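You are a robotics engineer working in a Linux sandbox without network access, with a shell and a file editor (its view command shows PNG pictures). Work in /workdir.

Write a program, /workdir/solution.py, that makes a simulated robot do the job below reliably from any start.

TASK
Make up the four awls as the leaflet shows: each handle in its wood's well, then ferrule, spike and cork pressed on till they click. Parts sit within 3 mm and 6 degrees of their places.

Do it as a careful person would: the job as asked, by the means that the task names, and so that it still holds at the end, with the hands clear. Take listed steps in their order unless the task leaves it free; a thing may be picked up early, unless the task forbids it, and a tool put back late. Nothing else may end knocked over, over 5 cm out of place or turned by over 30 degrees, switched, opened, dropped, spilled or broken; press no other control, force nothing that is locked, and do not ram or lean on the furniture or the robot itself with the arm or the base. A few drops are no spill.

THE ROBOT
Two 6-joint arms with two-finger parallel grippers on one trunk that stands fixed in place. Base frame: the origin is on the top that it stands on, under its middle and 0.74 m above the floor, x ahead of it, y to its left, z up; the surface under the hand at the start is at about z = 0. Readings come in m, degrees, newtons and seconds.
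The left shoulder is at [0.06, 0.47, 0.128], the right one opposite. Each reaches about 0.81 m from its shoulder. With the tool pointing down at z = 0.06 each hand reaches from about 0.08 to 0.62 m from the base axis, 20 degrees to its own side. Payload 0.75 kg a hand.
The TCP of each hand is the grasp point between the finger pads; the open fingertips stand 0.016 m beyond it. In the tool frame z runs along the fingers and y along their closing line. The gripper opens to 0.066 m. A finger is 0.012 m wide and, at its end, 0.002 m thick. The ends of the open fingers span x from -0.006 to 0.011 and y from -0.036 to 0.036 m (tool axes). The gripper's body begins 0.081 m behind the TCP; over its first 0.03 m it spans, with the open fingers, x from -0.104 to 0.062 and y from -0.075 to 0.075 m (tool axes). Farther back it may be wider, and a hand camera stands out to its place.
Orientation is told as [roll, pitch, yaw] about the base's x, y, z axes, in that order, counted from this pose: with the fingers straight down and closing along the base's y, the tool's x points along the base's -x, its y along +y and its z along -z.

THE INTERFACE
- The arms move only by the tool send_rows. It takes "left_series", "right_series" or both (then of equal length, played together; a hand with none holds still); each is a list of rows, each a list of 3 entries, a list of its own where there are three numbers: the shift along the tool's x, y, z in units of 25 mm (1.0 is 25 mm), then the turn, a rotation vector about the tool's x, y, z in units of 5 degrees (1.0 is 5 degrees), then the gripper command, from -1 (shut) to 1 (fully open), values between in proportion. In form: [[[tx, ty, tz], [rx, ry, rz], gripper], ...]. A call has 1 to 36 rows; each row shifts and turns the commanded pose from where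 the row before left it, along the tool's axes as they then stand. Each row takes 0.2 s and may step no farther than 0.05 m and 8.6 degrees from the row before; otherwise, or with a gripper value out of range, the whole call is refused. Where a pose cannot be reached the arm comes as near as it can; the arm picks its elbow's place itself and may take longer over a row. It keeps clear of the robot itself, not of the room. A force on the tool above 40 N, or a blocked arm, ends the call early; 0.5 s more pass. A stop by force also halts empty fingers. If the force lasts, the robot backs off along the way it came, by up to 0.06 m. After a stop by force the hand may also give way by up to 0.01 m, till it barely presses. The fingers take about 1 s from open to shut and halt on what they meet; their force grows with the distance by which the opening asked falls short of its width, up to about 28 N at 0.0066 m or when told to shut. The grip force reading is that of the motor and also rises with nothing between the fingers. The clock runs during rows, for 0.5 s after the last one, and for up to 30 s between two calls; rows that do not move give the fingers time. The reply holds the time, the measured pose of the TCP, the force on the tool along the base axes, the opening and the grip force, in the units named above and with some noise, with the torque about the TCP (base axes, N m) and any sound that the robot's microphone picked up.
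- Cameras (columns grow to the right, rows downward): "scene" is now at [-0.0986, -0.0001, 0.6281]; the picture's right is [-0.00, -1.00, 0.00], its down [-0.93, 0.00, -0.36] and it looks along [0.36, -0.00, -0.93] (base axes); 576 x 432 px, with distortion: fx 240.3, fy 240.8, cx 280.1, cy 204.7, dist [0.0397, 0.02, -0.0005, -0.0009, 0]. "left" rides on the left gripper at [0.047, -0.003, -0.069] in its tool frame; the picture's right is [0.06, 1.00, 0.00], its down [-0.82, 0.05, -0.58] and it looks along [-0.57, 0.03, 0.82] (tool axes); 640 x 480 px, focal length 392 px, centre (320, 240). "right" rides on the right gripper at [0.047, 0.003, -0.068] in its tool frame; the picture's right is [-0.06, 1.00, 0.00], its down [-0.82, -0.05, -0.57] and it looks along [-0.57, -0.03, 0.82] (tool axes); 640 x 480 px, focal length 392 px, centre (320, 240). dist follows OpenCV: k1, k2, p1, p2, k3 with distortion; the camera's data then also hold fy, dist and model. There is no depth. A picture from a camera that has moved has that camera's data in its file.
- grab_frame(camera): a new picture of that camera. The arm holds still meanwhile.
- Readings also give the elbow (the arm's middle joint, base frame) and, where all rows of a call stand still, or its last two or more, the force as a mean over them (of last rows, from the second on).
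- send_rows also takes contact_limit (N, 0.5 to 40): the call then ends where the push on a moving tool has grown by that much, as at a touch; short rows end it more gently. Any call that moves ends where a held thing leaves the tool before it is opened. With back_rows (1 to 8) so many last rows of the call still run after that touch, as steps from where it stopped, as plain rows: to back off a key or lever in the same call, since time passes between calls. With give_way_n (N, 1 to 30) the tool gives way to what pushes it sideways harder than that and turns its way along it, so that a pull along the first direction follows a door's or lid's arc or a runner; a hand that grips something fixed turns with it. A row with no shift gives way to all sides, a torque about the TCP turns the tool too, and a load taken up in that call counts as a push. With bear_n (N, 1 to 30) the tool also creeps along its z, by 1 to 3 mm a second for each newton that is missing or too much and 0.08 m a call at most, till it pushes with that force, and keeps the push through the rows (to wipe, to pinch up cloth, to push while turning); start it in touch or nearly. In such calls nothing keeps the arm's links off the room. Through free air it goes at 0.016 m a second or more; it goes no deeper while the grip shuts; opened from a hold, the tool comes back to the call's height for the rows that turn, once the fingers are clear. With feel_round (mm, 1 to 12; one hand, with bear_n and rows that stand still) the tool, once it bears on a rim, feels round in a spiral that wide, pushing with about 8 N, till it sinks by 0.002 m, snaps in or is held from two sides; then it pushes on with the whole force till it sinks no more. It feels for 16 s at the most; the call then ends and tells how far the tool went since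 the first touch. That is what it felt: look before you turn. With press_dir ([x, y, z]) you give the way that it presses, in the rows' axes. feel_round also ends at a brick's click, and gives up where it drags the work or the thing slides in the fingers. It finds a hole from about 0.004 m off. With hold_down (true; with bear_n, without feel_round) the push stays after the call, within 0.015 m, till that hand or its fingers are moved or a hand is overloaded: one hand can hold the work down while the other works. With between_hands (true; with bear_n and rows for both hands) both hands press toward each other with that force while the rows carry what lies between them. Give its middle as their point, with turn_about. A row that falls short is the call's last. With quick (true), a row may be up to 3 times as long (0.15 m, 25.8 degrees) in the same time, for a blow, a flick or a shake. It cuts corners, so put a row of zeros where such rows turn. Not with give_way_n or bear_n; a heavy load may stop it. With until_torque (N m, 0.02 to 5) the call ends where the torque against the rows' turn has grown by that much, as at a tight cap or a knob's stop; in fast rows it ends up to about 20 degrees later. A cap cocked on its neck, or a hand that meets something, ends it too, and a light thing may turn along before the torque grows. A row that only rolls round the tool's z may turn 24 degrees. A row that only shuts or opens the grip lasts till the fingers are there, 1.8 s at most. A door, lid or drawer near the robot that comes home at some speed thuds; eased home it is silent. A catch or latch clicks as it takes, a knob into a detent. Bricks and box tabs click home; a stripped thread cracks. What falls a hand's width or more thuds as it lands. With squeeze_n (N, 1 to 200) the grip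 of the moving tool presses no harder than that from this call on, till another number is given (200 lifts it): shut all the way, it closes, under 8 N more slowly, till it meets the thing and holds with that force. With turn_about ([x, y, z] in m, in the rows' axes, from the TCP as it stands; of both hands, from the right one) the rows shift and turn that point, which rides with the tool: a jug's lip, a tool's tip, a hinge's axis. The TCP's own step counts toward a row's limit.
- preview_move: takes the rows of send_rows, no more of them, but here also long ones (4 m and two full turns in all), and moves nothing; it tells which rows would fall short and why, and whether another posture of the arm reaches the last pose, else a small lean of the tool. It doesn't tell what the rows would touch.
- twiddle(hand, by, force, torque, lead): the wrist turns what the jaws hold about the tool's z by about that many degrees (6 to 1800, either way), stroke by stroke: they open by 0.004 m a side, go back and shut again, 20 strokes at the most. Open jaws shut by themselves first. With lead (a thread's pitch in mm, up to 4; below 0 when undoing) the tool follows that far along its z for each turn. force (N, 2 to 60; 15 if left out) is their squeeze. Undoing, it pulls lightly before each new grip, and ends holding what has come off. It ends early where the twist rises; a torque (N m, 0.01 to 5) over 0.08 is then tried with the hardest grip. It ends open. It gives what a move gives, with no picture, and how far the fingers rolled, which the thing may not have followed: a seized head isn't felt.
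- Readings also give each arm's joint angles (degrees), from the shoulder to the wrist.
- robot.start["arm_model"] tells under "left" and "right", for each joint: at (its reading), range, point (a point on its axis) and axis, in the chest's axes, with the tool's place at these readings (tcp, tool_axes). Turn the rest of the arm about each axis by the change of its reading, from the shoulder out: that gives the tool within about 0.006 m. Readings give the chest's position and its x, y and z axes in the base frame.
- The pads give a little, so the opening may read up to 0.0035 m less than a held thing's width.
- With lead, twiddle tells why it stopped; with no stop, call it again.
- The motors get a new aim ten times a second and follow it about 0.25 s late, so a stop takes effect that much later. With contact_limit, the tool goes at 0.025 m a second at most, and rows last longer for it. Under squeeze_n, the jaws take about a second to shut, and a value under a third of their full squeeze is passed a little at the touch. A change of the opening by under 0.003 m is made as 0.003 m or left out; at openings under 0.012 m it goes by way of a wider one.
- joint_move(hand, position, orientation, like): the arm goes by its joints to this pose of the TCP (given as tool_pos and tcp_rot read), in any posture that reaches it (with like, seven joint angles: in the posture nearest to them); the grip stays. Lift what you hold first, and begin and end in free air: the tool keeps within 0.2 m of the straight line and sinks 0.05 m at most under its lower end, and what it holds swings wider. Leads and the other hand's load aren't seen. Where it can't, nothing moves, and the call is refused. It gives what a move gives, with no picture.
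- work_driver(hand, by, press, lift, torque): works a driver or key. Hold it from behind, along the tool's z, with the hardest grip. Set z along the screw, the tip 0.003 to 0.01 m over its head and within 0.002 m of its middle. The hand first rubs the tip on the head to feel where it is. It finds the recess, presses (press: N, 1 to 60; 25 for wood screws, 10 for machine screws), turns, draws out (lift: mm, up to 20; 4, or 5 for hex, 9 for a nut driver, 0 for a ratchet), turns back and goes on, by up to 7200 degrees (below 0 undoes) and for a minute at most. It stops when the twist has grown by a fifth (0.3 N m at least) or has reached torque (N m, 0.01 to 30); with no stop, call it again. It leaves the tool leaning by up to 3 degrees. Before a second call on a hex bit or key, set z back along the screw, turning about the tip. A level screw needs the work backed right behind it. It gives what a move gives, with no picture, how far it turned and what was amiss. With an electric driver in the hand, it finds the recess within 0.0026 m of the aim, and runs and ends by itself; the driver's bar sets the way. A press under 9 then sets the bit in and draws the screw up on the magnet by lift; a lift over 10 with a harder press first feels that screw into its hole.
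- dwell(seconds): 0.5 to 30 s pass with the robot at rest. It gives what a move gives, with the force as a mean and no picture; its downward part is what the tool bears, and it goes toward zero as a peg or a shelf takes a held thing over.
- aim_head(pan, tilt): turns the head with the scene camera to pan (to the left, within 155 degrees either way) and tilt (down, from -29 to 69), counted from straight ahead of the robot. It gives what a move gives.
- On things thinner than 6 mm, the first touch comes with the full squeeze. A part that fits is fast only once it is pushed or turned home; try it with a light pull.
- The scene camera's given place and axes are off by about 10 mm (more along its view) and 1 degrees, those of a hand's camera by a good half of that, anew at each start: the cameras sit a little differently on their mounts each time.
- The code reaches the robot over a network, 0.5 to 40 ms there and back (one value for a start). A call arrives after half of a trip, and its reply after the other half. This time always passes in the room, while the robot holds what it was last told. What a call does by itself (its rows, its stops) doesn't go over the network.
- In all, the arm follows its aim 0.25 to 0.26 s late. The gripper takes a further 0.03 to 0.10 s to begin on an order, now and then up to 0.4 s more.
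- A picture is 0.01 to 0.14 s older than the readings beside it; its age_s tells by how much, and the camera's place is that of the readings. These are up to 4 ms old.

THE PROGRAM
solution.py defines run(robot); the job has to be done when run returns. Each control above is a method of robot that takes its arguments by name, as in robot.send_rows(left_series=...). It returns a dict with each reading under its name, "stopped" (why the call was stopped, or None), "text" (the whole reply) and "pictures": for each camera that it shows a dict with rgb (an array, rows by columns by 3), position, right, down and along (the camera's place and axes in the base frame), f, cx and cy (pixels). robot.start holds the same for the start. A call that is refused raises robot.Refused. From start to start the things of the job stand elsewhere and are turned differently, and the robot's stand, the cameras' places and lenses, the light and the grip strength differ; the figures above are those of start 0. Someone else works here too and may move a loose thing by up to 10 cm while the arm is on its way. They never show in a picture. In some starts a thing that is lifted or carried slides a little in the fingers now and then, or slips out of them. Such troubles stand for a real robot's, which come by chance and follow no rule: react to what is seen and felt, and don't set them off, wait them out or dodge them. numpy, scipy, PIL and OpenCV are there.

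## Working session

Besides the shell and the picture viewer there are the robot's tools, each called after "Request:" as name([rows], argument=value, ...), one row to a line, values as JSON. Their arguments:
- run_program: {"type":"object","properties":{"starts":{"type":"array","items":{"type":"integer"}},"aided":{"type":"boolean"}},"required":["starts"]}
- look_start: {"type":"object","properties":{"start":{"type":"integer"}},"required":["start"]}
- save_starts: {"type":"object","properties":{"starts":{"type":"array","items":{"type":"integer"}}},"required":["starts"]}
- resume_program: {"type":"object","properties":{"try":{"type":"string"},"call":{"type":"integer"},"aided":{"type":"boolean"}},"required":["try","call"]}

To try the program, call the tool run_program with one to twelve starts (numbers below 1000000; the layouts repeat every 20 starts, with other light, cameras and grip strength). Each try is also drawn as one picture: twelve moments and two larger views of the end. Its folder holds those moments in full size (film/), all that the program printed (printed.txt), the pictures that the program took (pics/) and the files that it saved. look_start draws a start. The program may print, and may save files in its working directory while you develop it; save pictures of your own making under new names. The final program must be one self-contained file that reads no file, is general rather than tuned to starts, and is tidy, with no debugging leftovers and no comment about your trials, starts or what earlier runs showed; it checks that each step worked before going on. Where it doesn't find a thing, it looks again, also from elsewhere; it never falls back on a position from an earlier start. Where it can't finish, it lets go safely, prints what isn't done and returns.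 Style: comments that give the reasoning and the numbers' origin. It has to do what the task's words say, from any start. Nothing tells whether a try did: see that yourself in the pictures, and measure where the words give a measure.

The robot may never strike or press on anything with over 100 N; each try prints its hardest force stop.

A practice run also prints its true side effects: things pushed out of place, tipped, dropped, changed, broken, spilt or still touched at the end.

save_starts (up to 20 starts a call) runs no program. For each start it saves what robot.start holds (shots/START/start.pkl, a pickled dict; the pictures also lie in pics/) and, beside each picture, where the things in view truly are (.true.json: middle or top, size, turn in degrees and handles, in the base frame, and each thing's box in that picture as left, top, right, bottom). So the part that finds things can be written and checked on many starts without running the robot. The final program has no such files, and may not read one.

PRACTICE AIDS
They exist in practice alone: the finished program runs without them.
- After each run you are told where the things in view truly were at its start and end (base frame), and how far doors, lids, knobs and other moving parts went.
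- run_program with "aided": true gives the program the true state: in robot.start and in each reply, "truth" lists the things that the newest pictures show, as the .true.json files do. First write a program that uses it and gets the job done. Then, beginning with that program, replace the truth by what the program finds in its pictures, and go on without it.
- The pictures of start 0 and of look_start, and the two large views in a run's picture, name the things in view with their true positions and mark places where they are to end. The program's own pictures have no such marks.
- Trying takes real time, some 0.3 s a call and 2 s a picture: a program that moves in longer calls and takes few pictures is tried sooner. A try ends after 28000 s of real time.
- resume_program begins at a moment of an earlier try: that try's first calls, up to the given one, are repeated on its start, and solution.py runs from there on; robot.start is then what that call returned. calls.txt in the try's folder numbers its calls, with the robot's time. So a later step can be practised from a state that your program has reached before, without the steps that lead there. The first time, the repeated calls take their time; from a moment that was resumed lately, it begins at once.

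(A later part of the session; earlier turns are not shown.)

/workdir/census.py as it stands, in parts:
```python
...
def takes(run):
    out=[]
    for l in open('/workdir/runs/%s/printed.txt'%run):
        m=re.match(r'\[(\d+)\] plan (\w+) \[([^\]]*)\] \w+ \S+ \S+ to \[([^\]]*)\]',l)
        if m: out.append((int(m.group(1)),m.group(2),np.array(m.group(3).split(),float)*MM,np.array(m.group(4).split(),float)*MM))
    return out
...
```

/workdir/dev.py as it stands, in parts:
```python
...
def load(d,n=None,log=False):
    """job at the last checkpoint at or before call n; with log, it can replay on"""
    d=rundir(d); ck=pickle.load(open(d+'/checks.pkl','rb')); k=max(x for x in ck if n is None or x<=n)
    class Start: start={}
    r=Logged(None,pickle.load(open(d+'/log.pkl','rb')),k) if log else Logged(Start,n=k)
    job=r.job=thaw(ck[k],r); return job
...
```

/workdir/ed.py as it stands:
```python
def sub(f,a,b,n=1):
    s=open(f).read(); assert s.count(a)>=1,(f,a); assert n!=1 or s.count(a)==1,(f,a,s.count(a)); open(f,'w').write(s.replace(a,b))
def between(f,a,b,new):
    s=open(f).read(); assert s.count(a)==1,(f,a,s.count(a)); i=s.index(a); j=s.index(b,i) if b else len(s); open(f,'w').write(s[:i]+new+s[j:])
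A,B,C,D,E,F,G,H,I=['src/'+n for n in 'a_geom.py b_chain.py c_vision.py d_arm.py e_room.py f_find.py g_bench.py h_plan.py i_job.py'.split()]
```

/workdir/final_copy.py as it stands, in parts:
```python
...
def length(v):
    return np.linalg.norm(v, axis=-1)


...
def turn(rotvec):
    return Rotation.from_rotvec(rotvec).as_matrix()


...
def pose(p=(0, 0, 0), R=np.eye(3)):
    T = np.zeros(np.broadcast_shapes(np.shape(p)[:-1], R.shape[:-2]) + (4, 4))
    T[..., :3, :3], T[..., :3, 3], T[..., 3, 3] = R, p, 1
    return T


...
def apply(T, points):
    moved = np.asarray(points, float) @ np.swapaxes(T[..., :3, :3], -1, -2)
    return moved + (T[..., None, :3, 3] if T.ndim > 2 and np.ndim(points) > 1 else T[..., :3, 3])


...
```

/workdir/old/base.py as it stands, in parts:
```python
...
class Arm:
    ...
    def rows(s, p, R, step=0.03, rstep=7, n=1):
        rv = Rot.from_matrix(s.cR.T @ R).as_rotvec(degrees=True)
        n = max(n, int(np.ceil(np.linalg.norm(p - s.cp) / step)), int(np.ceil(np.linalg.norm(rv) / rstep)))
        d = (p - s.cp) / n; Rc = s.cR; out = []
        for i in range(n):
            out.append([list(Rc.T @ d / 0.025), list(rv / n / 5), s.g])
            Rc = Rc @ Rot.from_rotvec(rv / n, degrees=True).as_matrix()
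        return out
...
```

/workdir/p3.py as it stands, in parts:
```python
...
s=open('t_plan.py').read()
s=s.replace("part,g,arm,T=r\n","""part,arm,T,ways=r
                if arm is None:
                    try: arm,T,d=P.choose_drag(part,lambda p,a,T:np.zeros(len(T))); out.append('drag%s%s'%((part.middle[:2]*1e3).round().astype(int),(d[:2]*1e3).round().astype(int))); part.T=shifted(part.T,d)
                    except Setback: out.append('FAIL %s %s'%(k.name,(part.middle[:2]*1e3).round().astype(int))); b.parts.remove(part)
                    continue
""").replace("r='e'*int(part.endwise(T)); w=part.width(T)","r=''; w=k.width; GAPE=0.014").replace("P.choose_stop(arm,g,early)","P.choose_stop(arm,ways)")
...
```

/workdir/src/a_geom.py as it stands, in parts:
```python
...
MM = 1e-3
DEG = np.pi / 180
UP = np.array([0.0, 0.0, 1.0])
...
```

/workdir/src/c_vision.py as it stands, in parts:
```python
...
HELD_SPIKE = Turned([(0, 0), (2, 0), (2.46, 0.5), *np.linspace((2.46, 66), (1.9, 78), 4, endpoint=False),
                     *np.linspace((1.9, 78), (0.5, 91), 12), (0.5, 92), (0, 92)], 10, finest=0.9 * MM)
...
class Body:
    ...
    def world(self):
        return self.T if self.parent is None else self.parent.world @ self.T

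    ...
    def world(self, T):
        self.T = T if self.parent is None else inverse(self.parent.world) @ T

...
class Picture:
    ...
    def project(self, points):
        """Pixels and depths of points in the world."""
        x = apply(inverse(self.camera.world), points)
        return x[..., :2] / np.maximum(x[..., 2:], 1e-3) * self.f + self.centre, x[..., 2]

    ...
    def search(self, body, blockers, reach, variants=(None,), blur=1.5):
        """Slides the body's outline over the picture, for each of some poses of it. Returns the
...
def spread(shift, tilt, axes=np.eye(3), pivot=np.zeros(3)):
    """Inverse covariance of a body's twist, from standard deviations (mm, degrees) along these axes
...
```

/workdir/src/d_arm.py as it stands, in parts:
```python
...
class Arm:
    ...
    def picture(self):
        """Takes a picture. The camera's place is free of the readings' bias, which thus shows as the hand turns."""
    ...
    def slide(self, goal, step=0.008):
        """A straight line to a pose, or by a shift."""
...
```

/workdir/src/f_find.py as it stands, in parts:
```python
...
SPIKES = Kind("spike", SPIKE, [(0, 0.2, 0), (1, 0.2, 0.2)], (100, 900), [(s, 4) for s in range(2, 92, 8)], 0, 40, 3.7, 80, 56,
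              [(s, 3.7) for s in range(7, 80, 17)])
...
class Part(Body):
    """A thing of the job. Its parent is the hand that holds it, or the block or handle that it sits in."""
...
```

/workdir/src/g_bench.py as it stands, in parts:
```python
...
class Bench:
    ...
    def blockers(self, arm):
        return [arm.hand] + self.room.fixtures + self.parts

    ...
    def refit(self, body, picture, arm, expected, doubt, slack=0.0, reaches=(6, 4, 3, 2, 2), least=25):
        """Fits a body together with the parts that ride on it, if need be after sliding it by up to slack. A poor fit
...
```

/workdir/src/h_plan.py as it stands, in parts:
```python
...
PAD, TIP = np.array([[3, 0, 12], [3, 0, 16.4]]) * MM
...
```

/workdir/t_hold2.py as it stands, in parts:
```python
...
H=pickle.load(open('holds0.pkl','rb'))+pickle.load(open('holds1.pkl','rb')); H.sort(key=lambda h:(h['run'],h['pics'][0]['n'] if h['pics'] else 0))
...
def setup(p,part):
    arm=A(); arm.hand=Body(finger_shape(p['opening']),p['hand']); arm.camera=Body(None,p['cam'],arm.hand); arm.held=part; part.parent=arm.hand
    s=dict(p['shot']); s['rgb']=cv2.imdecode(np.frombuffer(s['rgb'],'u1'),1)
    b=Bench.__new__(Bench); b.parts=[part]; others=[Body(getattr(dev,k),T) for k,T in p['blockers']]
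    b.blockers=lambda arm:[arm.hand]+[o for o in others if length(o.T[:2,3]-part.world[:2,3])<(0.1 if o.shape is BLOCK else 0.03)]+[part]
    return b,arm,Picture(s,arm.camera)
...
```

View /workdir/v/m.png

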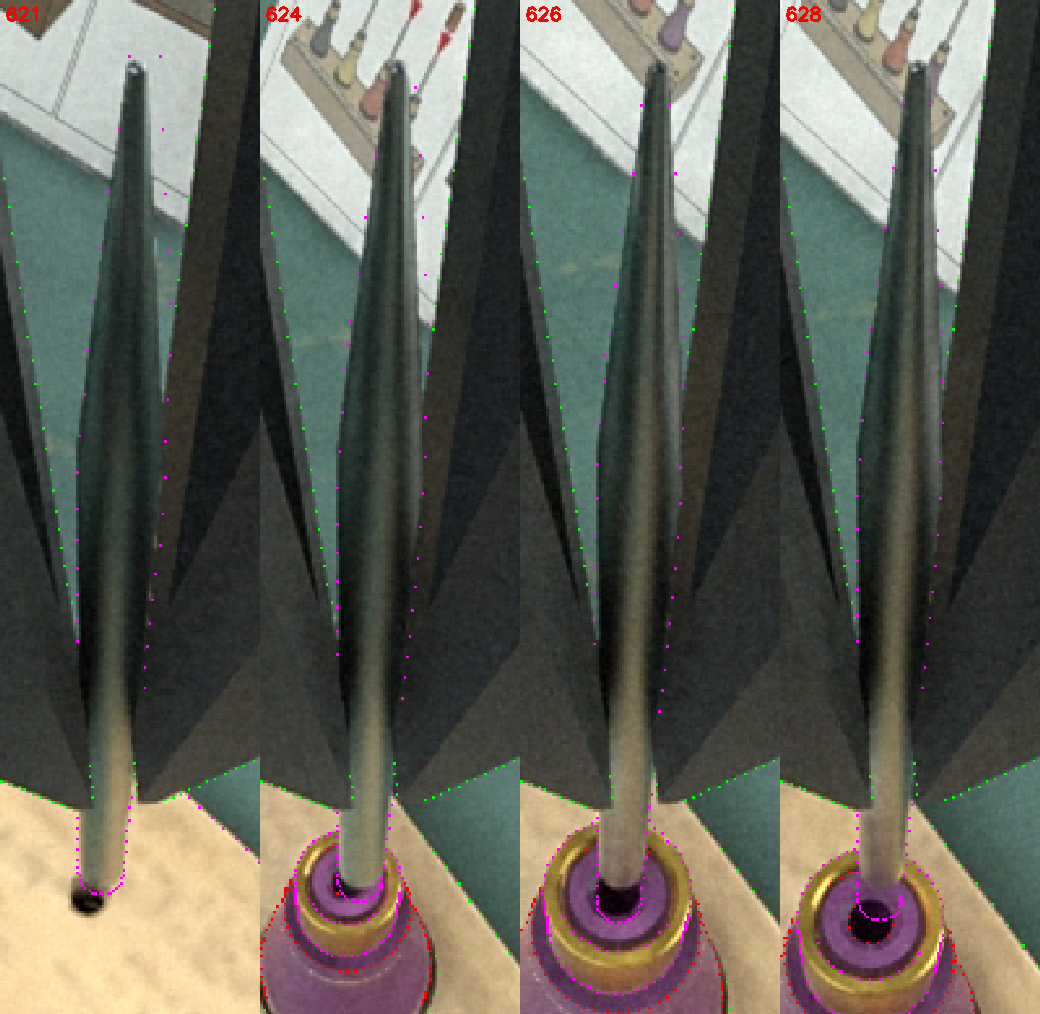

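```bash
cd /workdir && cat t_hold6.py | cut -c1-220; echo ----; grep -n "def refit" -A16 src/g_bench.py | grep -v '#D$' | cut -d- -f2-; grep -n "def search" -A32 src/c_vision.py | grep -v '#D$' | cut -d- -f2-; grep -c "held searched" runs/05[02]*/printed.txt | tr '\n' ' ' | sed 's#runs/##g; s#/printed.txt##g'
```

```text
from t_hold5 import *
V.update(Y1=make(LIGHT,sinks=range(-24,37,3),sd=10),Y2=make(LIGHT,sinks=np.arange(-24,37,1.5),swings=(-3,0,3),sd=10))
for k in sys.argv[1:]:
    if k!='W1': test(k,V[k])
    R=evaluate(V[k],lambda h:any(h is H[i] for i in ODD))
    for r in R: print('   ',int(r[0,0]),'px',' '.join('%.0f'%x for x in r[:10,4]),'| z',' '.join('%.0f'%x for x in r[:8,10]),'| sh',' '.join('%.0f'%(100*x) for x in r[:6,2]))
----
148:    def refit(self, body, picture, arm, expected, doubt, slack=0.0, reaches=(6, 4, 3, 2, 2), least=25):
        """Fits a body together with the parts that ride on it, if need be after sliding it by up to slack. A poor fit
        leaves it where it was. Returns the share of the outline that was found, or None if too little is in view."""
        kept, blockers = body.T, self.blockers(arm)
        views = [(picture, part) for part in [body] + [part for part in self.parts if part.parent is body]]

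        def attempt():
            qualities, covariance = fit(views, [(body, expected, doubt)], blockers, reaches)
            count, found, close = np.sum([q.count * np.array([1, q.share, q.closeness]) for q in qualities], axis=0)
            return Quality(found / max(count, 1), count, close / max(count, 1)), body.T, covariance

        quality, T, covariance = attempt()
        if slack and quality.share < 0.9 and quality.count >= (least if quality.share < 0.5 else 2 * least):
            body.T = kept
            lead = max((part for _, part in views), key=lambda part: len(picture.outline(part, blockers)[0]))
            found = picture.search(lead, blockers, slack * picture.f / length(lead.middle - picture.eye), blur=2)[1]
            body.world = shifted(body.world, (found - lead.world)[:3, 3])
329:    def search(self, body, blockers, reach, variants=(None,), blur=1.5):
        """Slides the body's outline over the picture, for each of some poses of it. Returns the
        best score (0 to 1) and the world pose that goes with it."""
        field, kept, best = self.gradients(blur), body.T, (-1.0, body.world)
        stride = max(1, int(blur))
        grid = np.arange(-(int(reach) // stride), int(reach) // stride + 1) * stride
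        shifts = np.stack(np.meshgrid(grid, grid), -1).reshape(-1, 2)
        for variant in variants:
            if variant is not None:
                body.world = variant
            points, pixels, normals, _, steps = self.outline(body, blockers)
            if len(points) >= 12:
                pick = np.linspace(0, len(points) - 1, min(len(points), 120)).astype(int)
                at = np.clip(np.round(pixels[pick]).astype(int) + shifts[:, None], 0, self.size - 1)
                slope = field[at[..., 1], at[..., 0]]
                nx, ny = normals[pick].T[:, :, None].astype(np.float32)
                across = slope[..., 0, :] * nx + slope[..., 1, :] * ny
                if steps.any():
                    rise = (across * steps[pick].astype(np.float32)).sum(2)
                else:
                    lengthwise = slope[..., 1, :] * nx - slope[..., 0, :] * ny
                    rise = np.linalg.norm(across, axis=2) - np.linalg.norm(lengthwise, axis=2)
                score = np.tanh(rise / 0.08).mean(1) * (1 - 0.15 * (shifts ** 2).sum(1) / (reach ** 2 + 1))
                if score.max() > best[0]:
                    middle, depth = self.project(points.mean(0))
                    moved = (self.rays(middle + shifts[score.argmax()]) - self.rays(middle)) * depth
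                    best = score.max(), shifted(body.world, moved)
            body.T = kept
        return best


def carry(offset):
    """Turns a twist about one point into the same motion about a point that lies offset from it."""
050_start140:1 050_start141:2 050_start142:1 050_start143:0 050_start144:5 050_start145:1 050_start146:0 050_start147:2 050_start148:2 050_start149:10 050_start150:5 050_start151:0 052_start152:1 052_start153:3 052_start154:1 052_start155:1 052_start156:1 052_start157:0 052_start158:1 052_start159:3 052_start160:0 052_start161:4 052_start162:1 052_start163:2 
```

```bash
cd /workdir && grep -n "^def fit" -A62 src/c_vision.py | grep -v '#D$' | cut -d- -f2-; grep -n "def match\|def edges\|def find_edges\|def measure" src/c_vision.py; ls -la holds*.pkl; head -c 1500 t_hold4.py
```

```text
380:def fit(views, free, blockers, reaches=(6, 4, 3, 2, 2)):
    """Moves bodies until their outlines lie on the edges in the pictures.

    views: (picture, body) pairs. free: (body, expected world pose, inverse covariance) for each
    body that may move, hands included. Returns the quality of each view, and the covariance of all the twists."""
    bodies = [body for body, _, _ in free]
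    expected = [T if body.parent is None else inverse(body.parent.world) @ T for body, T, _ in free]
    size = 6 * len(free)
    swell = np.zeros(len(views))  # blur and gloss make an outline look a little fat or thin
    for reach in reaches:
        prior = np.diag(np.r_[np.zeros(size), np.full(len(views), 1 / 0.3 ** 2)])
        pull = np.r_[np.zeros(size), -swell]
        for k, (body, _, info) in enumerate(free):
            prior[6 * k:6 * k + 6, 6 * k:6 * k + 6] = info
            goal = expected[k] if body.parent is None else body.parent.world @ expected[k]
            pull[6 * k:6 * k + 6] = twist_to(body.world, goal)
        rows, misses, weights, quality = [np.zeros((0, len(pull)))], [[]], [[]], []
        for v, (picture, body) in enumerate(views):
            points, pixels, normals, gain, steps = picture.outline(body, blockers)
            if len(points) < 6:
                quality.append(Quality(0.0, 0, 0.0))
                continue
            miss, contrast = picture.edges(pixels + swell[v] * normals, normals, steps, reach)
            J = np.zeros((len(points), len(pull)))
            J[:, size + v] = 1
            for k, mover in enumerate(bodies):
                sign = int(body.rides_on(mover)) - int(picture.camera.rides_on(mover))
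                if sign:
                    J[:, 6 * k:6 * k + 6] = sign * np.c_[gain, np.cross(points - mover.world[:3, 3], gain)]
            found = (contrast > 0.025) & (np.abs(miss) < 1.0)
            quality.append(Quality(found.mean(), len(found), (found * np.exp(-(miss / 0.7) ** 2)).mean()))
            rows.append(J)
            misses.append(miss)
            # Neighbouring points err alike, so a view counts as a limited number of 0.35 pixel each.
            weights.append(np.clip((contrast - 0.015) / 0.05, 0, 1) * min(1, body.shape.trust / len(points)) / 0.35 ** 2)
        J, miss, weight = np.vstack(rows), np.concatenate(misses), np.concatenate(weights)
        step = np.zeros(len(pull))
        for width in reach * np.array([1.0, 0.6, 0.4, 0.25, 0.25]):
            w = weight / (1 + ((miss - J @ step) / width) ** 2) ** 2
            normal = prior + J.T @ (J * w[:, None])
            step = np.linalg.solve(normal, prior @ pull + J.T @ (w * miss))
        moved = [nudged(body.world, step[6 * k:6 * k + 6]) for k, body in enumerate(bodies)]
        moved = [T if body.parent is None else inverse(body.parent.world) @ T for body, T in zip(bodies, moved)]
        for body, T in zip(bodies, moved):
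            body.T = T
        swell += step[size:]
    return quality, np.linalg.inv(normal)[:size, :size]
307:    def edges(self, pixels, normals, steps, reach):
-rw-r--r-- 1 agent agent  90646616 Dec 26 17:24 holds0.pkl
-rw-r--r-- 1 agent agent 104966169 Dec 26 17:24 holds1.pkl
from t_hold2 import *
CLOSE=Turned([(0,0),(2,0),(2.46,0.5),*np.linspace((2.46,66),(1.9,78),5)[:-1],*np.linspace((1.9,78),(0.5,91),12),(0.5,92),(0,92)],10)
def make(shape=SPIKE,reaches=(7,4,3,2,2),lenient=-0.05,margin=0.1,trigger=0.7,later=None,adopt=0,moved=2.5,sinks=range(-3,13,3),swings=range(-4,5),sd=5):
    def see_held(self, arm, picture):
        part, axes = arm.held, arm.hand.T[:3, :3]; part.shape=shape; part.k=getattr(part,'k',0)+1
        pad, part.T = apply(arm.hand.T, PAD), part.hold
        held = part.world
        doubt = spread([0.7, 0.4, 0.9], [0.6, 0.7, 0.6], axes, pad - held[:3, 3])
        share = self.refit(part, picture, arm, held, doubt, 2.5 * MM if not later or part.k<=2 else 0, later if later and part.k>2 else reaches)
        if share is not None and (share < trigger or length(part.world[:3, 3] - held[:3, 3]) > moved * MM):
            first, part.T = part.T, part.hold
            swing, down = (0.8 * DEG, -held[:3, 2])
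            guesses = [pose(pad + down * sunk * MM, turn(axes[:, 1] * swing * k)) @ pose(-pad) @ held
                       for sunk in sinks for k in swings]
            part.world = picture.search(part, self.blockers(arm), 12, guesses, blur=2)[1]
            slides = np.array([np.r_[sd * MM * down, 0, 0, 0], swing * np.r_[np.cross(axes[:, 1], held[:3, 3] - pad), axes[:, 1]]])
            again = self.refit(part, picture, arm, held, np.linalg.inv(np.linalg.inv(doubt) + slides.T @ slides)) or 0
            took = again > (share + len
```

```bash
cd /workdir && cat t_hold.py | cut -c1-240; echo -----; cat t_hold2.py | cut -c1-240; echo -----; cat t_hold5.py | cut -c1-240; echo ----; tail -c +1500 t_hold4.py | cut -c1-240 | head -20; sed -n 164,172p src/g_bench.py; grep -n "def edges" -A21 src/c_vision.py | cut -d- -f2-
```

```text
from dev import *
import os
def note(*a): pass
out=[]
for d in sorted(glob.glob('/workdir/runs/04[0145678]_start*')+glob.glob('/workdir/runs/042_start*'))[int(sys.argv[1])::2]:
    if not os.path.exists(d+'/log.pkl'): continue
    try:
        ck=pickle.load(open(d+'/checks.pkl','rb')); log=getlog(d); was=False; F=frames(log)
        for k in sorted(ck):
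            class Start: start={}
            r=Logged(Start,n=k); job=thaw(ck[k],r)
            arms=[a for a in job.bench.arms if a.held and a.held.kind is SPIKES and not a.held.makeshift]
            if arms and not was:
                arm=arms[0]; part=arm.held; side=arm.side
                op=lambda n: log[max(j for j in log if j<=n and side+'_opening' in log[j][2])][2][side+'_opening']
                a=k
                while a>min(log) and 0.002<op(a-1)<0.005: a-=1
                b=k
                while b<max(log) and 0.002<op(b+1)<0.005: b+=1
                hold=part.hold; pics=[]
                for n in [n for n in F if a<=n<=b and log[n][1]['camera']==side]:
                    arm,pic=shot(job,log,n)
                    truth=[t for t in log[n][2].get('truth') or [] if 'steel' in t['name']]
                    truth=min(truth,key=lambda t:length(t['centre']-part.middle),default=None)
                    bl=[(b_.shape is BLOCK and 'BLOCK' or b_.shape is HANDLE and 'HANDLE' or 'FERRULE',b_.world) for b_ in job.bench.parts if b_.shape in (BLOCK,HANDLE,FERRULE)]
                    s=dict(log[n][2]['pictures'][side]); s['rgb']=cv2.imencode('.jpg',pic.rgb.astype('u1'),[1,98,cv2.IMWRITE_JPEG_SAMPLING_FACTOR,cv2.IMWRITE_JPEG_SAMPLING_FACTOR_444])[1].tobytes()
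                    pics.append(dict(n=n,shot=s,hand=arm.hand.T,cam=arm.camera.T,opening=arm.opening,blockers=bl,truth=truth))
                out.append(dict(run=d[14:],hold=hold,pics=pics))
            was=bool(arms)
    except Exception as e: print(d,repr(e))
pickle.dump(out,open('holds%s.pkl'%sys.argv[1],'wb')); print(len(out),sum(len(h['pics']) for h in out))
-----
from dev import *
import dev
dev.note=lambda *a: None
H=pickle.load(open('holds0.pkl','rb'))+pickle.load(open('holds1.pkl','rb')); H.sort(key=lambda h:(h['run'],h['pics'][0]['n'] if h['pics'] else 0))
class A: pass
def setup(p,part):
    arm=A(); arm.hand=Body(finger_shape(p['opening']),p['hand']); arm.camera=Body(None,p['cam'],arm.hand); arm.held=part; part.parent=arm.hand
    s=dict(p['shot']); s['rgb']=cv2.imdecode(np.frombuffer(s['rgb'],'u1'),1)
    b=Bench.__new__(Bench); b.parts=[part]; others=[Body(getattr(dev,k),T) for k,T in p['blockers']]
    b.blockers=lambda arm:[arm.hand]+[o for o in others if length(o.T[:2,3]-part.world[:2,3])<(0.1 if o.shape is BLOCK else 0.03)]+[part]
    return b,arm,Picture(s,arm.camera)
def evaluate(f,which=lambda h:True):
    R=[]
    for i,h in enumerate(H):
        if not which(h): continue
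        part=Part(SPIKES,h['hold']); part.hold=h['hold']; rows=[]
        for p in h['pics']:
            b,arm,pic=setup(p,part); share=f(b,arm,pic); T=part.world
            px=pic.project(apply(T,np.array([[0,0,0],[0,0,0.092]])))[0]
            t=p['truth']; err=(part.middle-t['centre'])/MM if t and length(part.middle-t['centre'])<0.03 else np.full(3,np.nan)
            footz=(T[2,3]-t['foot_top_z'][0])/MM if t and np.isfinite(err[0]) else np.nan
            rows.append([i,p['n'],share or 0,*px.ravel(),*err,footz,T[2,3]/MM,angle_between(T[:3,2],UP)/DEG,t['tilt'] if t else np.nan])
        R.append(np.array(rows).reshape(-1,14))
    return R
def report(R,show=True):
    X=np.vstack(R); ok=np.isfinite(X[:,7]); up=ok&(X[:,13]<30)
    jump=np.concatenate([np.abs(np.diff(r[:,4])) for r in R])
    print('pics',len(X),'share',np.percentile(X[:,2],[1,5,50]),'|foot z err|',np.percentile(np.abs(X[up,10]),[50,90,97,99]),'>2.5:',(np.abs(X[up,10])>2.5).sum(),'foot px jumps',np.percentile(jump,[50,90,97]),'>4px',(jump>4).sum())
    for r in R:
        if not len(r): continue
        bad=(np.abs(r[:,10])>2.5)&(r[:,13]<30)
        if show and (bad.any() or np.ptp(r[:,4])>6): print(int(r[0,0]),H[int(r[0,0])]['run'],int(r[0,1]),'footpx',' '.join('%.0f'%x for x in r[:14,4]-r[0,4]),'| zerr',' '.join('%.0f'%x for x in r[:14,10] if np.isfinite(x)))
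if __name__=='__main__':
    R=evaluate(Bench.see_held); pickle.dump(R,open('/tmp/R0.pkl','wb')); report(R)
-----
from t_hold4 import *
import copy
R0,R1=(pickle.load(open('/tmp/R%d.pkl'%k,'rb')) for k in (0,1))
REF={i:np.median(np.r_[R0[i][:4,4],R1[i][:4,4]]) for i in range(len(H)) if len(R0[i])}
LIGHT=copy.copy(CLOSE); LIGHT.spacing=0.9*MM
def test(name,f):
    sel=[i for i,h in enumerate(H) if i not in ODD and len(h['pics'])>=4]
    R=evaluate(f,lambda h:any(h is H[i] for i in sel))
    dev_=[np.abs(r[2:,4]-REF[int(r[0,0])]) for r in R]; D=np.concatenate(dev_); X=np.vstack([r[2:] for r in R]); z=np.abs(X[:,10][np.isfinite(X[:,10])])
    print(name,'foot px dev 50/90/97/99',np.percentile(D,[50,90,97,99]),'>3:',(D>3).sum(),'>6:',(D>6).sum(),'zerr>2.5',(z>2.5).sum(),'| bad',[(int(r[0,0]),int(d.max())) for r,d in zip(R,dev_) if d.max()>5],flush=True)
    res=[]
    for s,at in ((3,1),(6,1),(10,1),(6,2)):
        E=[]
        for i in sel[::5]:
            part=Part(SPIKES,H[i]['hold']); part.hold=part.T
            for k,p in enumerate(H[i]['pics'][:3]):
                if k==at: part.hold=part.hold@pose(s*MM*UP)
                b,arm,pic=setup(p,part); f(b,arm,pic)
            E.append(abs(pic.project(part.world[:3,3])[0][1]-REF[i]))
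        res.append('%d@%d: %d'%(s,at,(np.array(E)>3).sum()))
    print('   missed slides of 53',res,flush=True)
V.update(W1=make(LIGHT),W2=make(LIGHT,lenient=0.05,later=(3,2,2),adopt=2),W3=make(LIGHT,lenient=0.05,later=(3,2,2),adopt=2,trigger=0.8),
         W4=make(LIGHT,(4,3,2,2),lenient=0.1,trigger=0.8,adopt=1))
if __name__=='__main__':
    for k in sys.argv[1:]: test(k,V[k])
----
nient if share >= trigger else share + margin)
            share, part.T = (again, part.T) if took else (share, first)
            if share > 0.8 and (took or lenient<0):
                part.hold = part.T
        if part.k<=adopt and (share or 0)>0.8: part.hold=part.T
        return share
    return see_held
ODD={7,12,17,33,143,159,258,34}
def test(name,f):
    sel=[i for i,h in enumerate(H) if i not in ODD and len(h['pics'])>=4]
    R=evaluate(f,lambda h:any(h is H[i] for i in sel))
    dev_=[np.abs(r[2:,4]-np.median(r[:,4])) for r in R]; D=np.concatenate(dev_); X=np.vstack([r[2:] for r in R]); z=np.abs(X[:,10][np.isfinite(X[:,10])])
    print(name,'holds',len(R),'foot px dev 50/90/97/99',np.percentile(D,[50,90,97,99]),'>3:',(D>3).sum(),'>6:',(D>6).sum(),'zerr>2.5',(z>2.5).sum(),'| bad',[int(r[0,0]) for r,d in zip(R,dev_) if d.max()>5],flush=True)
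    ref={int(r[0,0]):np.median(r[:,4]) for r in R}; res=[]
    for s,at in ((3,1),(6,1),(10,1),(6,2)):
        E=[]
        for i in sel[::5]:
            part=Part(SPIKES,H[i]['hold']); part.hold=part.T
            for k,p in enumerate(H[i]['pics'][:3]):
                if k==at: part.hold=part.hold@pose(s*MM*UP)
            body.world = shifted(body.world, (found - lead.world)[:3, 3])
            again = attempt()
            note('  slid', body.kind.name, quality.share, again[0].share)  #D
            if again[0].closeness > quality.closeness + 0.05:
                quality, T, covariance = again
        good = quality.count >= least and quality.share > 0.5
        body.T, body.covariance = (T, covariance) if good else (kept, np.linalg.inv(doubt))
        return quality.share if quality.count >= least else None

307:    def edges(self, pixels, normals, steps, reach):
        """How far along each normal the edge lies, and its contrast against the local brightness."""
        s = np.arange(-2 * round(reach) - 5, 2 * round(reach) + 6) / 2
        line = pixels[:, None] + s[:, None] * normals[:, None]
        along = np.c_[-normals[:, 1], normals[:, 0]][:, None]
        cut = sum(self.sample(line + k * along) for k in (-1, 0, 1)) / 3
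        slope = 2 * gaussian_filter1d(cut, 1.4, axis=1, order=1)
        known = steps.any(1)[:, None]
        rise = np.where(known, np.einsum("nkc,nc->nk", slope, steps), np.linalg.norm(slope, axis=2))
        contrast = rise / (gaussian_filter1d(cut.mean(2), 4, axis=1) + 20)
        peak = (rise[:, 4:-4] >= rise[:, 3:-5]) & (rise[:, 4:-4] > rise[:, 5:-3])
        # Beyond a clear contrast, nearness counts for more than strength.
        merit = np.where(peak, np.tanh(contrast[:, 4:-4] / 0.12), 0) * np.exp(-0.5 * (s[4:-4] / (0.8 * reach)) ** 2)
        k, i = merit.argmax(1) + 4, np.arange(len(pixels))
        a, b, c = rise[i, k - 1], rise[i, k], rise[i, k + 1]
        offset = s[k] + 0.5 * np.clip(0.5 * (a - c) / np.minimum(a - 2 * b + c, -1e-6), -1, 1)
        return offset, np.where(merit.max(1) > 0, contrast[i, k], 0)

    def gradients(self, blur):
        smooth = np.log(cv2.GaussianBlur(self.rgb, (0, 0), blur) + 20)
        return np.stack([cv2.Sobel(smooth, cv2.CV_32F, *d) / 8 for d in ((1, 0), (0, 1))], 2) * blur
```

```bash
cd /workdir && sed -e "s#sorted(glob.glob('/workdir/runs/04\[0145678\]_start\*')+glob.glob('/workdir/runs/042_start\*'))#sorted(glob.glob('/workdir/runs/049_start*')+glob.glob('/workdir/runs/05[02]_start*'))#" -e "s#'holds%s.pkl'#'holdsN%s.pkl'#" t_hold.py > t_holdN.py && grep -c "049_start" t_holdN.py && (./py t_holdN.py 0 & ./py t_holdN.py 1; wait); df -h /workdir | tail -1
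```

```text
1
68 311
68 293
/dev/vda        252G   41G   41G  50% /
```

```bash
cd /workdir && cat > t_hold7.py <<'E'
from t_hold2 import *
H+=sorted(pickle.load(open('holdsN0.pkl','rb'))+pickle.load(open('holdsN1.pkl','rb')),key=lambda h:(h['run'],h['pics'][0]['n'] if h['pics'] else 0))
def make(swing=0.8*DEG,swings=range(-4,5),sinks=range(-24,37,3),local=False,trigger=0.7,margin=0.1,lenient=-0.05,adopt=0.8):
    def see_held(self, arm, picture):
        part, axes = arm.held, arm.hand.T[:3, :3]; part.shape=HELD_SPIKE
        pad, part.T = apply(arm.hand.T, PAD), part.hold
        held = part.world
        doubt = spread([0.7, 0.4, 0.9], [0.6, 0.7, 0.6], axes, pad - held[:3, 3])
        if local: part.world = picture.search(part, self.blockers(arm), local, blur=2)[1]
        share = self.refit(part, picture, arm, held, doubt, 2.5 * MM, (7,4,3,2,2))
        if share is not None and (share < trigger or length(part.world[:3, 3] - held[:3, 3]) > 2.5 * MM):
            first, part.T = part.T, part.hold
            down = -held[:3, 2]
            guesses = [pose(pad + down * sunk * MM, turn(axes[:, 1] * swing * k)) @ pose(-pad) @ held for sunk in sinks for k in swings]
            part.world = picture.search(part, self.blockers(arm), 12, guesses, blur=2)[1]
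            slides = np.array([np.r_[10 * MM * down, 0, 0, 0], swing * np.r_[np.cross(axes[:, 1], held[:3, 3] - pad), axes[:, 1]]])
            again = self.refit(part, picture, arm, held, np.linalg.inv(np.linalg.inv(doubt) + slides.T @ slides)) or 0
            share, part.T = (again, part.T) if again > (share + lenient if share >= trigger else share + margin) else (share, first)
            if share > adopt: part.hold = part.T
        return share
    return see_held
V=dict(cur=make(),noswing=make(swing=0,swings=(0,),sinks=np.arange(-24,37,1.0)),half=make(swing=0.4*DEG,swings=(-3,0,3),sinks=np.arange(-24,37,1.5)),
       local=make(local=7),m5=make(margin=0.05,adopt=0.75))
def run1(f,h,slide=None):
    part=Part(SPIKES,h['hold']); part.hold=h['hold']; rows=[]
    for k,p in enumerate(h['pics'][:3] if slide else h['pics']):
        if slide and k==slide[1]: part.hold=part.hold@pose(slide[0]*MM*UP)
        b,arm,pic=setup(p,part); share=f(b,arm,pic); t=p['truth']
        z=(part.world[2,3]-t['foot_top_z'][0])/MM if t and length(part.middle-t['centre'])<0.03 and t['tilt']<30 else np.nan
        rows.append([share or 0,*part.T[:3,3]/MM,*part.T[:3,2],z,*pic.project(part.world[:3,3])[0]])
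    return np.array(rows).reshape(-1,10)
if __name__=='__main__':
    for k in sys.argv[1:]:
        t=time.time(); R=[run1(V[k],h) for h in H]
        S={s:[run1(V[k],h,s) for h in H[::7]] for s in ((3,1),(6,1),(10,1),(6,2))}
        pickle.dump((R,S),open('/tmp/Z_%s.pkl'%k,'wb')); print(k,time.time()-t,flush=True)
E
export OMP_NUM_THREADS=1 OPENBLAS_NUM_THREADS=1; (timeout 570 ./py t_hold7.py cur local & timeout 570 ./py t_hold7.py noswing half; wait)
```

```text
noswing 177.1462106704712
cur 347.07428002357483
half 280.708655834198
```

```bash
cd /workdir && cat > t_hold8.py <<'E'
import pickle,numpy as np,sys,glob
np.set_printoptions(precision=1,suppress=True,linewidth=200)
Z={f[7:-4]:pickle.load(open(f,'rb')) for f in sorted(glob.glob('/tmp/Z_*.pkl'))}
names=pickle.load(open('/tmp/names.pkl','rb'))
n=len(names); ODD={7,12,17,33,143,159,258,34}
ref={}
for i in range(n):
    X=np.vstack([Z[k][0][i][:4] for k in Z])
    if len(X): ref[i]=np.median(X,0)
def lat(r,i):
    d=r[:,1:4]-ref[i][1:4]; a=ref[i][4:7]/np.linalg.norm(ref[i][4:7]); al=d@a
    return np.linalg.norm(d-al[:,None]*a,axis=1),al
for k,(R,S) in Z.items():
    sel=[i for i in ref if i not in ODD and len(R[i])>=4]
    L=[lat(R[i][2:],i)[0] for i in sel]; A=np.concatenate([np.abs(lat(R[i][2:],i)[1]) for i in sel]); z=np.abs(np.concatenate([R[i][2:,7] for i in sel])); z=z[np.isfinite(z)]
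    D=np.concatenate(L)
    print(k,len(sel),len(D),'lat 50/90/97/99',np.percentile(D,[50,90,97,99]),'>1.2:',(D>1.2).sum(),'>2:',(D>2).sum(),'along>2.5',(A>2.5).sum(),'zerr>2.5',(z>2.5).sum(),'of',len(z))
    print('   bad',[(i,round(l.max(),1)) for i,l in zip(sel,L) if l.max()>1.6])
    out=[]
    for s,rows in S.items():
        E=np.array([[x[0] for x in lat(r[-1:],i)] for i,r in zip(range(0,n,7),rows) if i in sel])
        out.append('%s lat>1.2 %d along>2.5 %d'%(s,(E[:,0]>1.2).sum(),(np.abs(E[:,1])>2.5).sum()))
    print('   slides of',len(E),out)
    print('   odd z',[(i,np.round(R[i][:6,7]).tolist()) for i in sorted(ODD) if np.isfinite(R[i][:6,7]).any()])
for i in map(int,sys.argv[1:]):
    for k in Z: print(i,names[i],k,'lat',lat(Z[k][0][i],i)[0][:12],'sh',(100*Z[k][0][i][:6,0]).round())
E
./py - <<'E'
from t_hold7 import *
names=[(h['run'],h['pics'][0]['n'] if h['pics'] else 0) for h in H]; pickle.dump(names,open('/tmp/names.pkl','wb')); print([(i,x) for i,x in enumerate(names) if 'start153' in x[0] or 'start123' in x[0]])
E
./py t_hold8.py | sed 's/np.float64//g'
```

```text
[(253, ('048_start123', 406)), (254, ('048_start123', 452)), (255, ('048_start123', 498)), (256, ('048_start123', 539)), (257, ('048_start123', 751)), (258, ('048_start123', 777)), (291, ('049_start123', 405)), (292, ('049_start123', 451)), (293, ('049_start123', 501)), (294, ('049_start123', 544)), (383, ('052_start153', 489)), (384, ('052_start153', 532)), (385, ('052_start153', 577)), (386, ('052_start153', 621))]
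cur 400 969 lat 50/90/97/99 [0.1 0.6 1.1 1.6] >1.2: 24 >2: 1 along>2.5 5 zerr>2.5 13 of 827
   bad [(256, (1.8)), (386, (2.9))]
   slides of 57 ['(3, 1) lat>1.2 6 along>2.5 6', '(6, 1) lat>1.2 5 along>2.5 8', '(10, 1) lat>1.2 3 along>2.5 11', '(6, 2) lat>1.2 6 along>2.5 17']
   odd z [(7, [1.0, nan, 5.0, 3.0, 1.0, 1.0]), (17, [1.0, 1.0, 0.0, -0.0, -0.0, 1.0]), (33, [nan, 5.0, -1.0, -1.0, -1.0, -1.0]), (34, [nan, 1.0, 0.0, -0.0]), (143, [-10.0, -24.0, -15.0, -23.0, -13.0, -16.0]), (159, [4.0, 2.0, 3.0, 2.0, 4.0, 3.0])]
half 400 969 lat 50/90/97/99 [0.1 0.6 1.1 1.5] >1.2: 23 >2: 0 along>2.5 2 zerr>2.5 11 of 827
   bad [(256, (1.8))]
   slides of 57 ['(3, 1) lat>1.2 6 along>2.5 5', '(6, 1) lat>1.2 3 along>2.5 7', '(10, 1) lat>1.2 2 along>2.5 5', '(6, 2) lat>1.2 5 along>2.5 15']
   odd z [(7, [1.0, nan, 5.0, 3.0, -0.0, 0.0]), (17, [0.0, 0.0, 0.0, -0.0, -1.0, 1.0]), (33, [nan, 5.0, -10.0, 5.0, 4.0, -5.0]), (34, [nan, 1.0, 0.0, -0.0]), (143, [-22.0, -24.0, -23.0, -23.0, -23.0, -17.0]), (159, [4.0, 2.0, 3.0, 2.0, 4.0, 3.0])]
noswing 400 969 lat 50/90/97/99 [0.1 0.6 1.1 1.5] >1.2: 25 >2: 0 along>2.5 16 zerr>2.5 24 of 827
   bad [(256, (1.8))]
   slides of 57 ['(3, 1) lat>1.2 4 along>2.5 6', '(6, 1) lat>1.2 4 along>2.5 7', '(10, 1) lat>1.2 2 along>2.5 8', '(6, 2) lat>1.2 6 along>2.5 15']
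   odd z [(7, [1.0, -1.0, -0.0, 0.0, -0.0, 0.0]), (17, [0.0, 0.0, 0.0, -0.0, -1.0, 1.0]), (33, [nan, 5.0, -10.0, 5.0, 4.0, 3.0]), (34, [nan, 1.0, 0.0, -0.0]), (143, [-22.0, -24.0, -23.0, -23.0, -17.0, -17.0]), (159, [4.0, 2.0, 3.0, 2.0, 5.0, 3.0])]
```

```bash
cd /workdir && cat > /tmp/e.py <<'E'
from ed import *
sub('t_hold7.py',"       local=make(local=7),","       halflocal=make(swing=0.4*DEG,swings=(-3,0,3),sinks=np.arange(-24,37,1.5),local=7),s5=make(swing=0.5*DEG,swings=range(-4,5,2),sinks=np.arange(-24,37,2)),local=make(local=7),")
E
./py /tmp/e.py; export OMP_NUM_THREADS=1 OPENBLAS_NUM_THREADS=1; (timeout 570 ./py t_hold7.py halflocal & timeout 570 ./py t_hold7.py s5; wait); ./py t_hold8.py 386 256 33 258 | sed 's/np.float64//g'
```

```text
s5 292.51504135131836
halflocal 300.62168169021606
cur 400 969 lat 50/90/97/99 [0.1 0.6 1.1 1.7] >1.2: 24 >2: 1 along>2.5 5 zerr>2.5 13 of 827
   bad [(256, (2.0)), (386, (2.9))]
   slides of 57 ['(3, 1) lat>1.2 5 along>2.5 7', '(6, 1) lat>1.2 4 along>2.5 8', '(10, 1) lat>1.2 2 along>2.5 11', '(6, 2) lat>1.2 6 along>2.5 17']
   odd z [(7, [1.0, nan, 5.0, 3.0, 1.0, 1.0]), (17, [1.0, 1.0, 0.0, -0.0, -0.0, 1.0]), (33, [nan, 5.0, -1.0, -1.0, -1.0, -1.0]), (34, [nan, 1.0, 0.0, -0.0]), (143, [-10.0, -24.0, -15.0, -23.0, -13.0, -16.0]), (159, [4.0, 2.0, 3.0, 2.0, 4.0, 3.0])]
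half 400 969 lat 50/90/97/99 [0.1 0.6 1.1 1.7] >1.2: 23 >2: 0 along>2.5 2 zerr>2.5 11 of 827
   bad [(256, (2.0))]
   slides of 57 ['(3, 1) lat>1.2 6 along>2.5 6', '(6, 1) lat>1.2 3 along>2.5 7', '(10, 1) lat>1.2 2 along>2.5 5', '(6, 2) lat>1.2 5 along>2.5 15']
   odd z [(7, [1.0, nan, 5.0, 3.0, -0.0, 0.0]), (17, [0.0, 0.0, 0.0, -0.0, -1.0, 1.0]), (33, [nan, 5.0, -10.0, 5.0, 4.0, -5.0]), (34, [nan, 1.0, 0.0, -0.0]), (143, [-22.0, -24.0, -23.0, -23.0, -23.0, -17.0]), (159, [4.0, 2.0, 3.0, 2.0, 4.0, 3.0])]
halflocal 400 969 lat 50/90/97/99 [0.2 0.7 1.3 1.9] >1.2: 38 >2: 7 along>2.5 3 zerr>2.5 18 of 827
   bad [(57, (2.1)), (256, (2.1)), (293, (1.9)), (294, (1.8)), (306, (1.7)), (335, (2.1))]
   slides of 57 ['(3, 1) lat>1.2 5 along>2.5 6', '(6, 1) lat>1.2 4 along>2.5 9', '(10, 1) lat>1.2 1 along>2.5 5', '(6, 2) lat>1.2 8 along>2.5 16']
   odd z [(7, [1.0, nan, 5.0, 3.0, -0.0, 0.0]), (17, [0.0, 1.0, 0.0, -0.0, -1.0, 0.0]), (33, [nan, 5.0, -10.0, 5.0, 4.0, -5.0]), (34, [nan, 1.0, 0.0, -0.0]), (143, [-22.0, -24.0, -24.0, -23.0, -23.0, -23.0]), (159, [4.0, 2.0, 3.0, 2.0, 5.0, 3.0])]
noswing 400 969 lat 50/90/97/99 [0.1 0.6 1.1 1.7] >1.2: 25 >2: 0 along>2.5 16 zerr>2.5 24 of 827
   bad [(256, (2.0))]
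   slides of 57 ['(3, 1) lat>1.2 4 along>2.5 7', '(6, 1) lat>1.2 4 along>2.5 7', '(10, 1) lat>1.2 2 along>2.5 8', '(6, 2) lat>1.2 6 along>2.5 15']
   odd z [(7, [1.0, -1.0, -0.0, 0.0, -0.0, 0.0]), (17, [0.0, 0.0, 0.0, -0.0, -1.0, 1.0]), (33, [nan, 5.0, -10.0, 5.0, 4.0, 3.0]), (34, [nan, 1.0, 0.0, -0.0]), (143, [-22.0, -24.0, -23.0, -23.0, -17.0, -17.0]), (159, [4.0, 2.0, 3.0, 2.0, 5.0, 3.0])]
s5 400 969 lat 50/90/97/99 [0.1 0.6 1.1 1.7] >1.2: 24 >2: 0 along>2.5 4 zerr>2.5 11 of 827
   bad [(256, (2.0)), (386, (1.6))]
   slides of 57 ['(3, 1) lat>1.2 9 along>2.5 7', '(6, 1) lat>1.2 5 along>2.5 8', '(10, 1) lat>1.2 1 along>2.5 5', '(6, 2) lat>1.2 7 along>2.5 15']
   odd z [(7, [1.0, 6.0, 5.0, 3.0, 1.0, 0.0]), (17, [1.0, 0.0, 0.0, -0.0, -0.0, 1.0]), (33, [nan, 5.0, -9.0, 5.0, 4.0, -5.0]), (34, [nan, 1.0, 0.0, -0.0]), (143, [-22.0, -24.0, -14.0, -23.0, -23.0, -16.0]), (159, [4.0, 2.0, 3.0, 2.0, 4.0, 3.0])]
386 ('052_start153', 621) cur lat [1.1 1.6 0.  0.3 1.3 1.1 0.4 0.5 0.3 1.1 1.5 2.9] sh [72. 71. 71. 77. 68. 75.]
386 ('052_start153', 621) half lat [1.1 0.5 0.  0.  1.3 1.1 0.4 0.5 0.3 1.1 1.5 0.4] sh [72. 72. 71. 65. 68. 75.]
386 ('052_start153', 621) halflocal lat [0.3 0.5 1.1 1.2 1.2 1.2 1.2 0.3 0.1 0.9 1.  1.2] sh [75. 74. 77. 64. 72. 69.]
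386 ('052_start153', 621) noswing lat [1.1 0.2 0.  0.  1.3 1.1 0.5 0.5 0.3 1.1 1.5 0.4] sh [72. 77. 71. 65. 68. 75.]
386 ('052_start153', 621) s5 lat [1.1 0.9 0.  0.  1.3 1.1 1.6 0.5 0.3 1.1 1.5 0.6] sh [72. 72. 71. 65. 68. 75.]
256 ('048_start123', 539) cur lat [0.3 0.5 0.9 0.  0.  1.3 0.7 0.5 0.4 0.1 1.5 0.9] sh [89. 90. 91. 88. 80. 85.]
256 ('048_start123', 539) half lat [0.3 0.5 0.9 0.  0.  1.3 0.7 0.5 0.4 0.1 1.5 0.9] sh [89. 90. 91. 88. 80. 85.]
256 ('048_start123', 539) halflocal lat [0.5 0.1 0.8 2.1 0.  1.2 0.7 0.2 0.3 0.1 0.6 0.9] sh [81. 89. 93. 88. 80. 80.]
256 ('048_start123', 539) noswing lat [0.3 0.5 0.9 0.  0.  1.3 0.7 0.5 0.4 0.1 1.5 0.9] sh [89. 90. 91. 88. 80. 85.]
256 ('048_start123', 539) s5 lat [0.3 0.5 0.9 0.  0.  1.3 0.7 0.5 0.4 0.1 1.5 0.9] sh [89. 90. 91. 88. 80. 85.]
33 ('040_start34', 819) cur lat [0.3 0.4 0.3 0.4 0.1 0.6 1.3 0.7 0.6 0.5 0.6 0.6] sh [54. 74. 89. 89. 84. 87.]
33 ('040_start34', 819) half lat [0.3 0.4 0.1 0.8 0.4 0.1 0.8 2.2 0.5 0.7 0.7 1.9] sh [54. 74. 79. 75. 72. 80.]
33 ('040_start34', 819) halflocal lat [0.3 0.4 0.1 0.8 0.4 0.1 0.7 2.2 0.5 1.9 0.5 0.7] sh [54. 74. 79. 75. 72. 80.]
33 ('040_start34', 819) noswing lat [0.4 0.4 0.1 0.8 0.4 0.7 0.8 2.2 0.4 0.6 0.6 0.8] sh [68. 74. 77. 75. 72. 69.]
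33 ('040_start34', 819) s5 lat [0.3 0.4 0.1 0.8 0.4 0.1 1.4 1.  0.9 0.6 1.7 0.9] sh [54. 74. 76. 75. 72. 81.]
258 ('048_start123', 777) cur lat [0.4 0.4 2.3 2.2 1.7 2.2 2.1] sh [79. 65. 88. 90. 68. 86.]
258 ('048_start123', 777) half lat [0.4 0.4 0.2 0.6 0.4 1.1 0.7] sh [79. 65. 82. 90. 81. 78.]
258 ('048_start123', 777) halflocal lat [0.5 0.3 0.  0.3 1.  0.8 1.1] sh [80. 74. 73. 75. 85. 91.]
258 ('048_start123', 777) noswing lat [0.4 0.4 0.2 0.2 0.4 1.  0.7] sh [79. 65. 81. 82. 82. 78.]
258 ('048_start123', 777) s5 lat [0.4 0.4 0.9 0.8 0.3 0.7 0.6] sh [79. 65. 86. 88. 89. 88.]
```

```bash
cd /workdir && rm /tmp/Z_halflocal.pkl && cat > /tmp/e.py <<'E'
from ed import *
sub('t_hold7.py',"       halflocal=","       q3=make(swing=0.4*DEG),q2=make(swing=0.4*DEG,sinks=range(-24,37,2)),halflocal=")
E
./py /tmp/e.py; export OMP_NUM_THREADS=1 OPENBLAS_NUM_THREADS=1; (timeout 570 ./py t_hold7.py q3 & timeout 570 ./py t_hold7.py q2; wait); ./py t_hold8.py 386 258 | sed 's/np.float64//g' | grep -v "odd z"
```

```text
q3 335.297486782074
q2 427.53680992126465
cur 400 969 lat 50/90/97/99 [0.1 0.6 1.1 1.6] >1.2: 24 >2: 1 along>2.5 5 zerr>2.5 13 of 827
   bad [(256, (1.8)), (386, (2.9))]
   slides of 57 ['(3, 1) lat>1.2 6 along>2.5 6', '(6, 1) lat>1.2 5 along>2.5 8', '(10, 1) lat>1.2 3 along>2.5 11', '(6, 2) lat>1.2 6 along>2.5 17']
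half 400 969 lat 50/90/97/99 [0.1 0.6 1.1 1.5] >1.2: 23 >2: 0 along>2.5 2 zerr>2.5 11 of 827
   bad [(256, (1.8))]
   slides of 57 ['(3, 1) lat>1.2 6 along>2.5 5', '(6, 1) lat>1.2 3 along>2.5 7', '(10, 1) lat>1.2 2 along>2.5 5', '(6, 2) lat>1.2 5 along>2.5 15']
noswing 400 969 lat 50/90/97/99 [0.1 0.6 1.1 1.5] >1.2: 25 >2: 0 along>2.5 16 zerr>2.5 24 of 827
   bad [(256, (1.8))]
   slides of 57 ['(3, 1) lat>1.2 4 along>2.5 6', '(6, 1) lat>1.2 4 along>2.5 7', '(10, 1) lat>1.2 2 along>2.5 8', '(6, 2) lat>1.2 6 along>2.5 15']
q2 400 969 lat 50/90/97/99 [0.1 0.6 1.2 1.7] >1.2: 29 >2: 4 along>2.5 13 zerr>2.5 12 of 827
   bad [(256, (1.8)), (386, (2.3))]
   slides of 57 ['(3, 1) lat>1.2 5 along>2.5 6', '(6, 1) lat>1.2 5 along>2.5 6', '(10, 1) lat>1.2 1 along>2.5 5', '(6, 2) lat>1.2 6 along>2.5 14']
q3 400 969 lat 50/90/97/99 [0.1 0.7 1.2 1.7] >1.2: 31 >2: 0 along>2.5 3 zerr>2.5 12 of 827
   bad [(256, (1.8)), (367, (1.9))]
   slides of 57 ['(3, 1) lat>1.2 6 along>2.5 5', '(6, 1) lat>1.2 5 along>2.5 7', '(10, 1) lat>1.2 1 along>2.5 6', '(6, 2) lat>1.2 5 along>2.5 17']
s5 400 969 lat 50/90/97/99 [0.1 0.6 1.1 1.6] >1.2: 24 >2: 0 along>2.5 4 zerr>2.5 11 of 827
   bad [(256, (1.8)), (386, (1.6))]
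   slides of 57 ['(3, 1) lat>1.2 9 along>2.5 6', '(6, 1) lat>1.2 5 along>2.5 8', '(10, 1) lat>1.2 1 along>2.5 5', '(6, 2) lat>1.2 7 along>2.5 15']
386 ('052_start153', 621) cur lat [1.1 1.6 0.  0.3 1.3 1.1 0.4 0.5 0.3 1.1 1.5 2.9] sh [72. 71. 71. 77. 68. 75.]
386 ('052_start153', 621) half lat [1.1 0.5 0.  0.  1.3 1.1 0.4 0.5 0.3 1.1 1.5 0.4] sh [72. 72. 71. 65. 68. 75.]
386 ('052_start153', 621) noswing lat [1.1 0.2 0.  0.  1.3 1.1 0.5 0.5 0.3 1.1 1.5 0.4] sh [72. 77. 71. 65. 68. 75.]
386 ('052_start153', 621) q2 lat [1.1 0.5 0.  0.  1.  2.1 1.3 1.4 2.1 1.7 0.6 2.3] sh [72. 72. 71. 65. 82. 83.]
386 ('052_start153', 621) q3 lat [1.1 0.1 0.  0.  1.3 1.1 0.4 0.5 0.3 1.1 1.5 0.4] sh [72. 71. 71. 65. 68. 75.]
386 ('052_start153', 621) s5 lat [1.1 0.9 0.  0.  1.3 1.1 1.6 0.5 0.3 1.1 1.5 0.6] sh [72. 72. 71. 65. 68. 75.]
258 ('048_start123', 777) cur lat [0.6 0.3 2.2 2.1 1.6 2.  2. ] sh [79. 65. 88. 90. 68. 86.]
258 ('048_start123', 777) half lat [0.6 0.3 0.  0.5 0.5 1.2 0.5] sh [79. 65. 82. 90. 81. 78.]
258 ('048_start123', 777) noswing lat [0.6 0.3 0.  0.2 0.5 1.  0.6] sh [79. 65. 81. 82. 82. 78.]
258 ('048_start123', 777) q2 lat [0.6 2.  0.8 0.7 0.1 0.5 0.9] sh [79. 75. 94. 88. 91. 94.]
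258 ('048_start123', 777) q3 lat [0.6 2.  0.8 0.7 0.1 0.5 0.9] sh [79. 75. 94. 88. 91. 94.]
258 ('048_start123', 777) s5 lat [0.6 0.3 0.8 0.7 0.1 0.6 0.5] sh [79. 65. 86. 88. 89. 88.]
```

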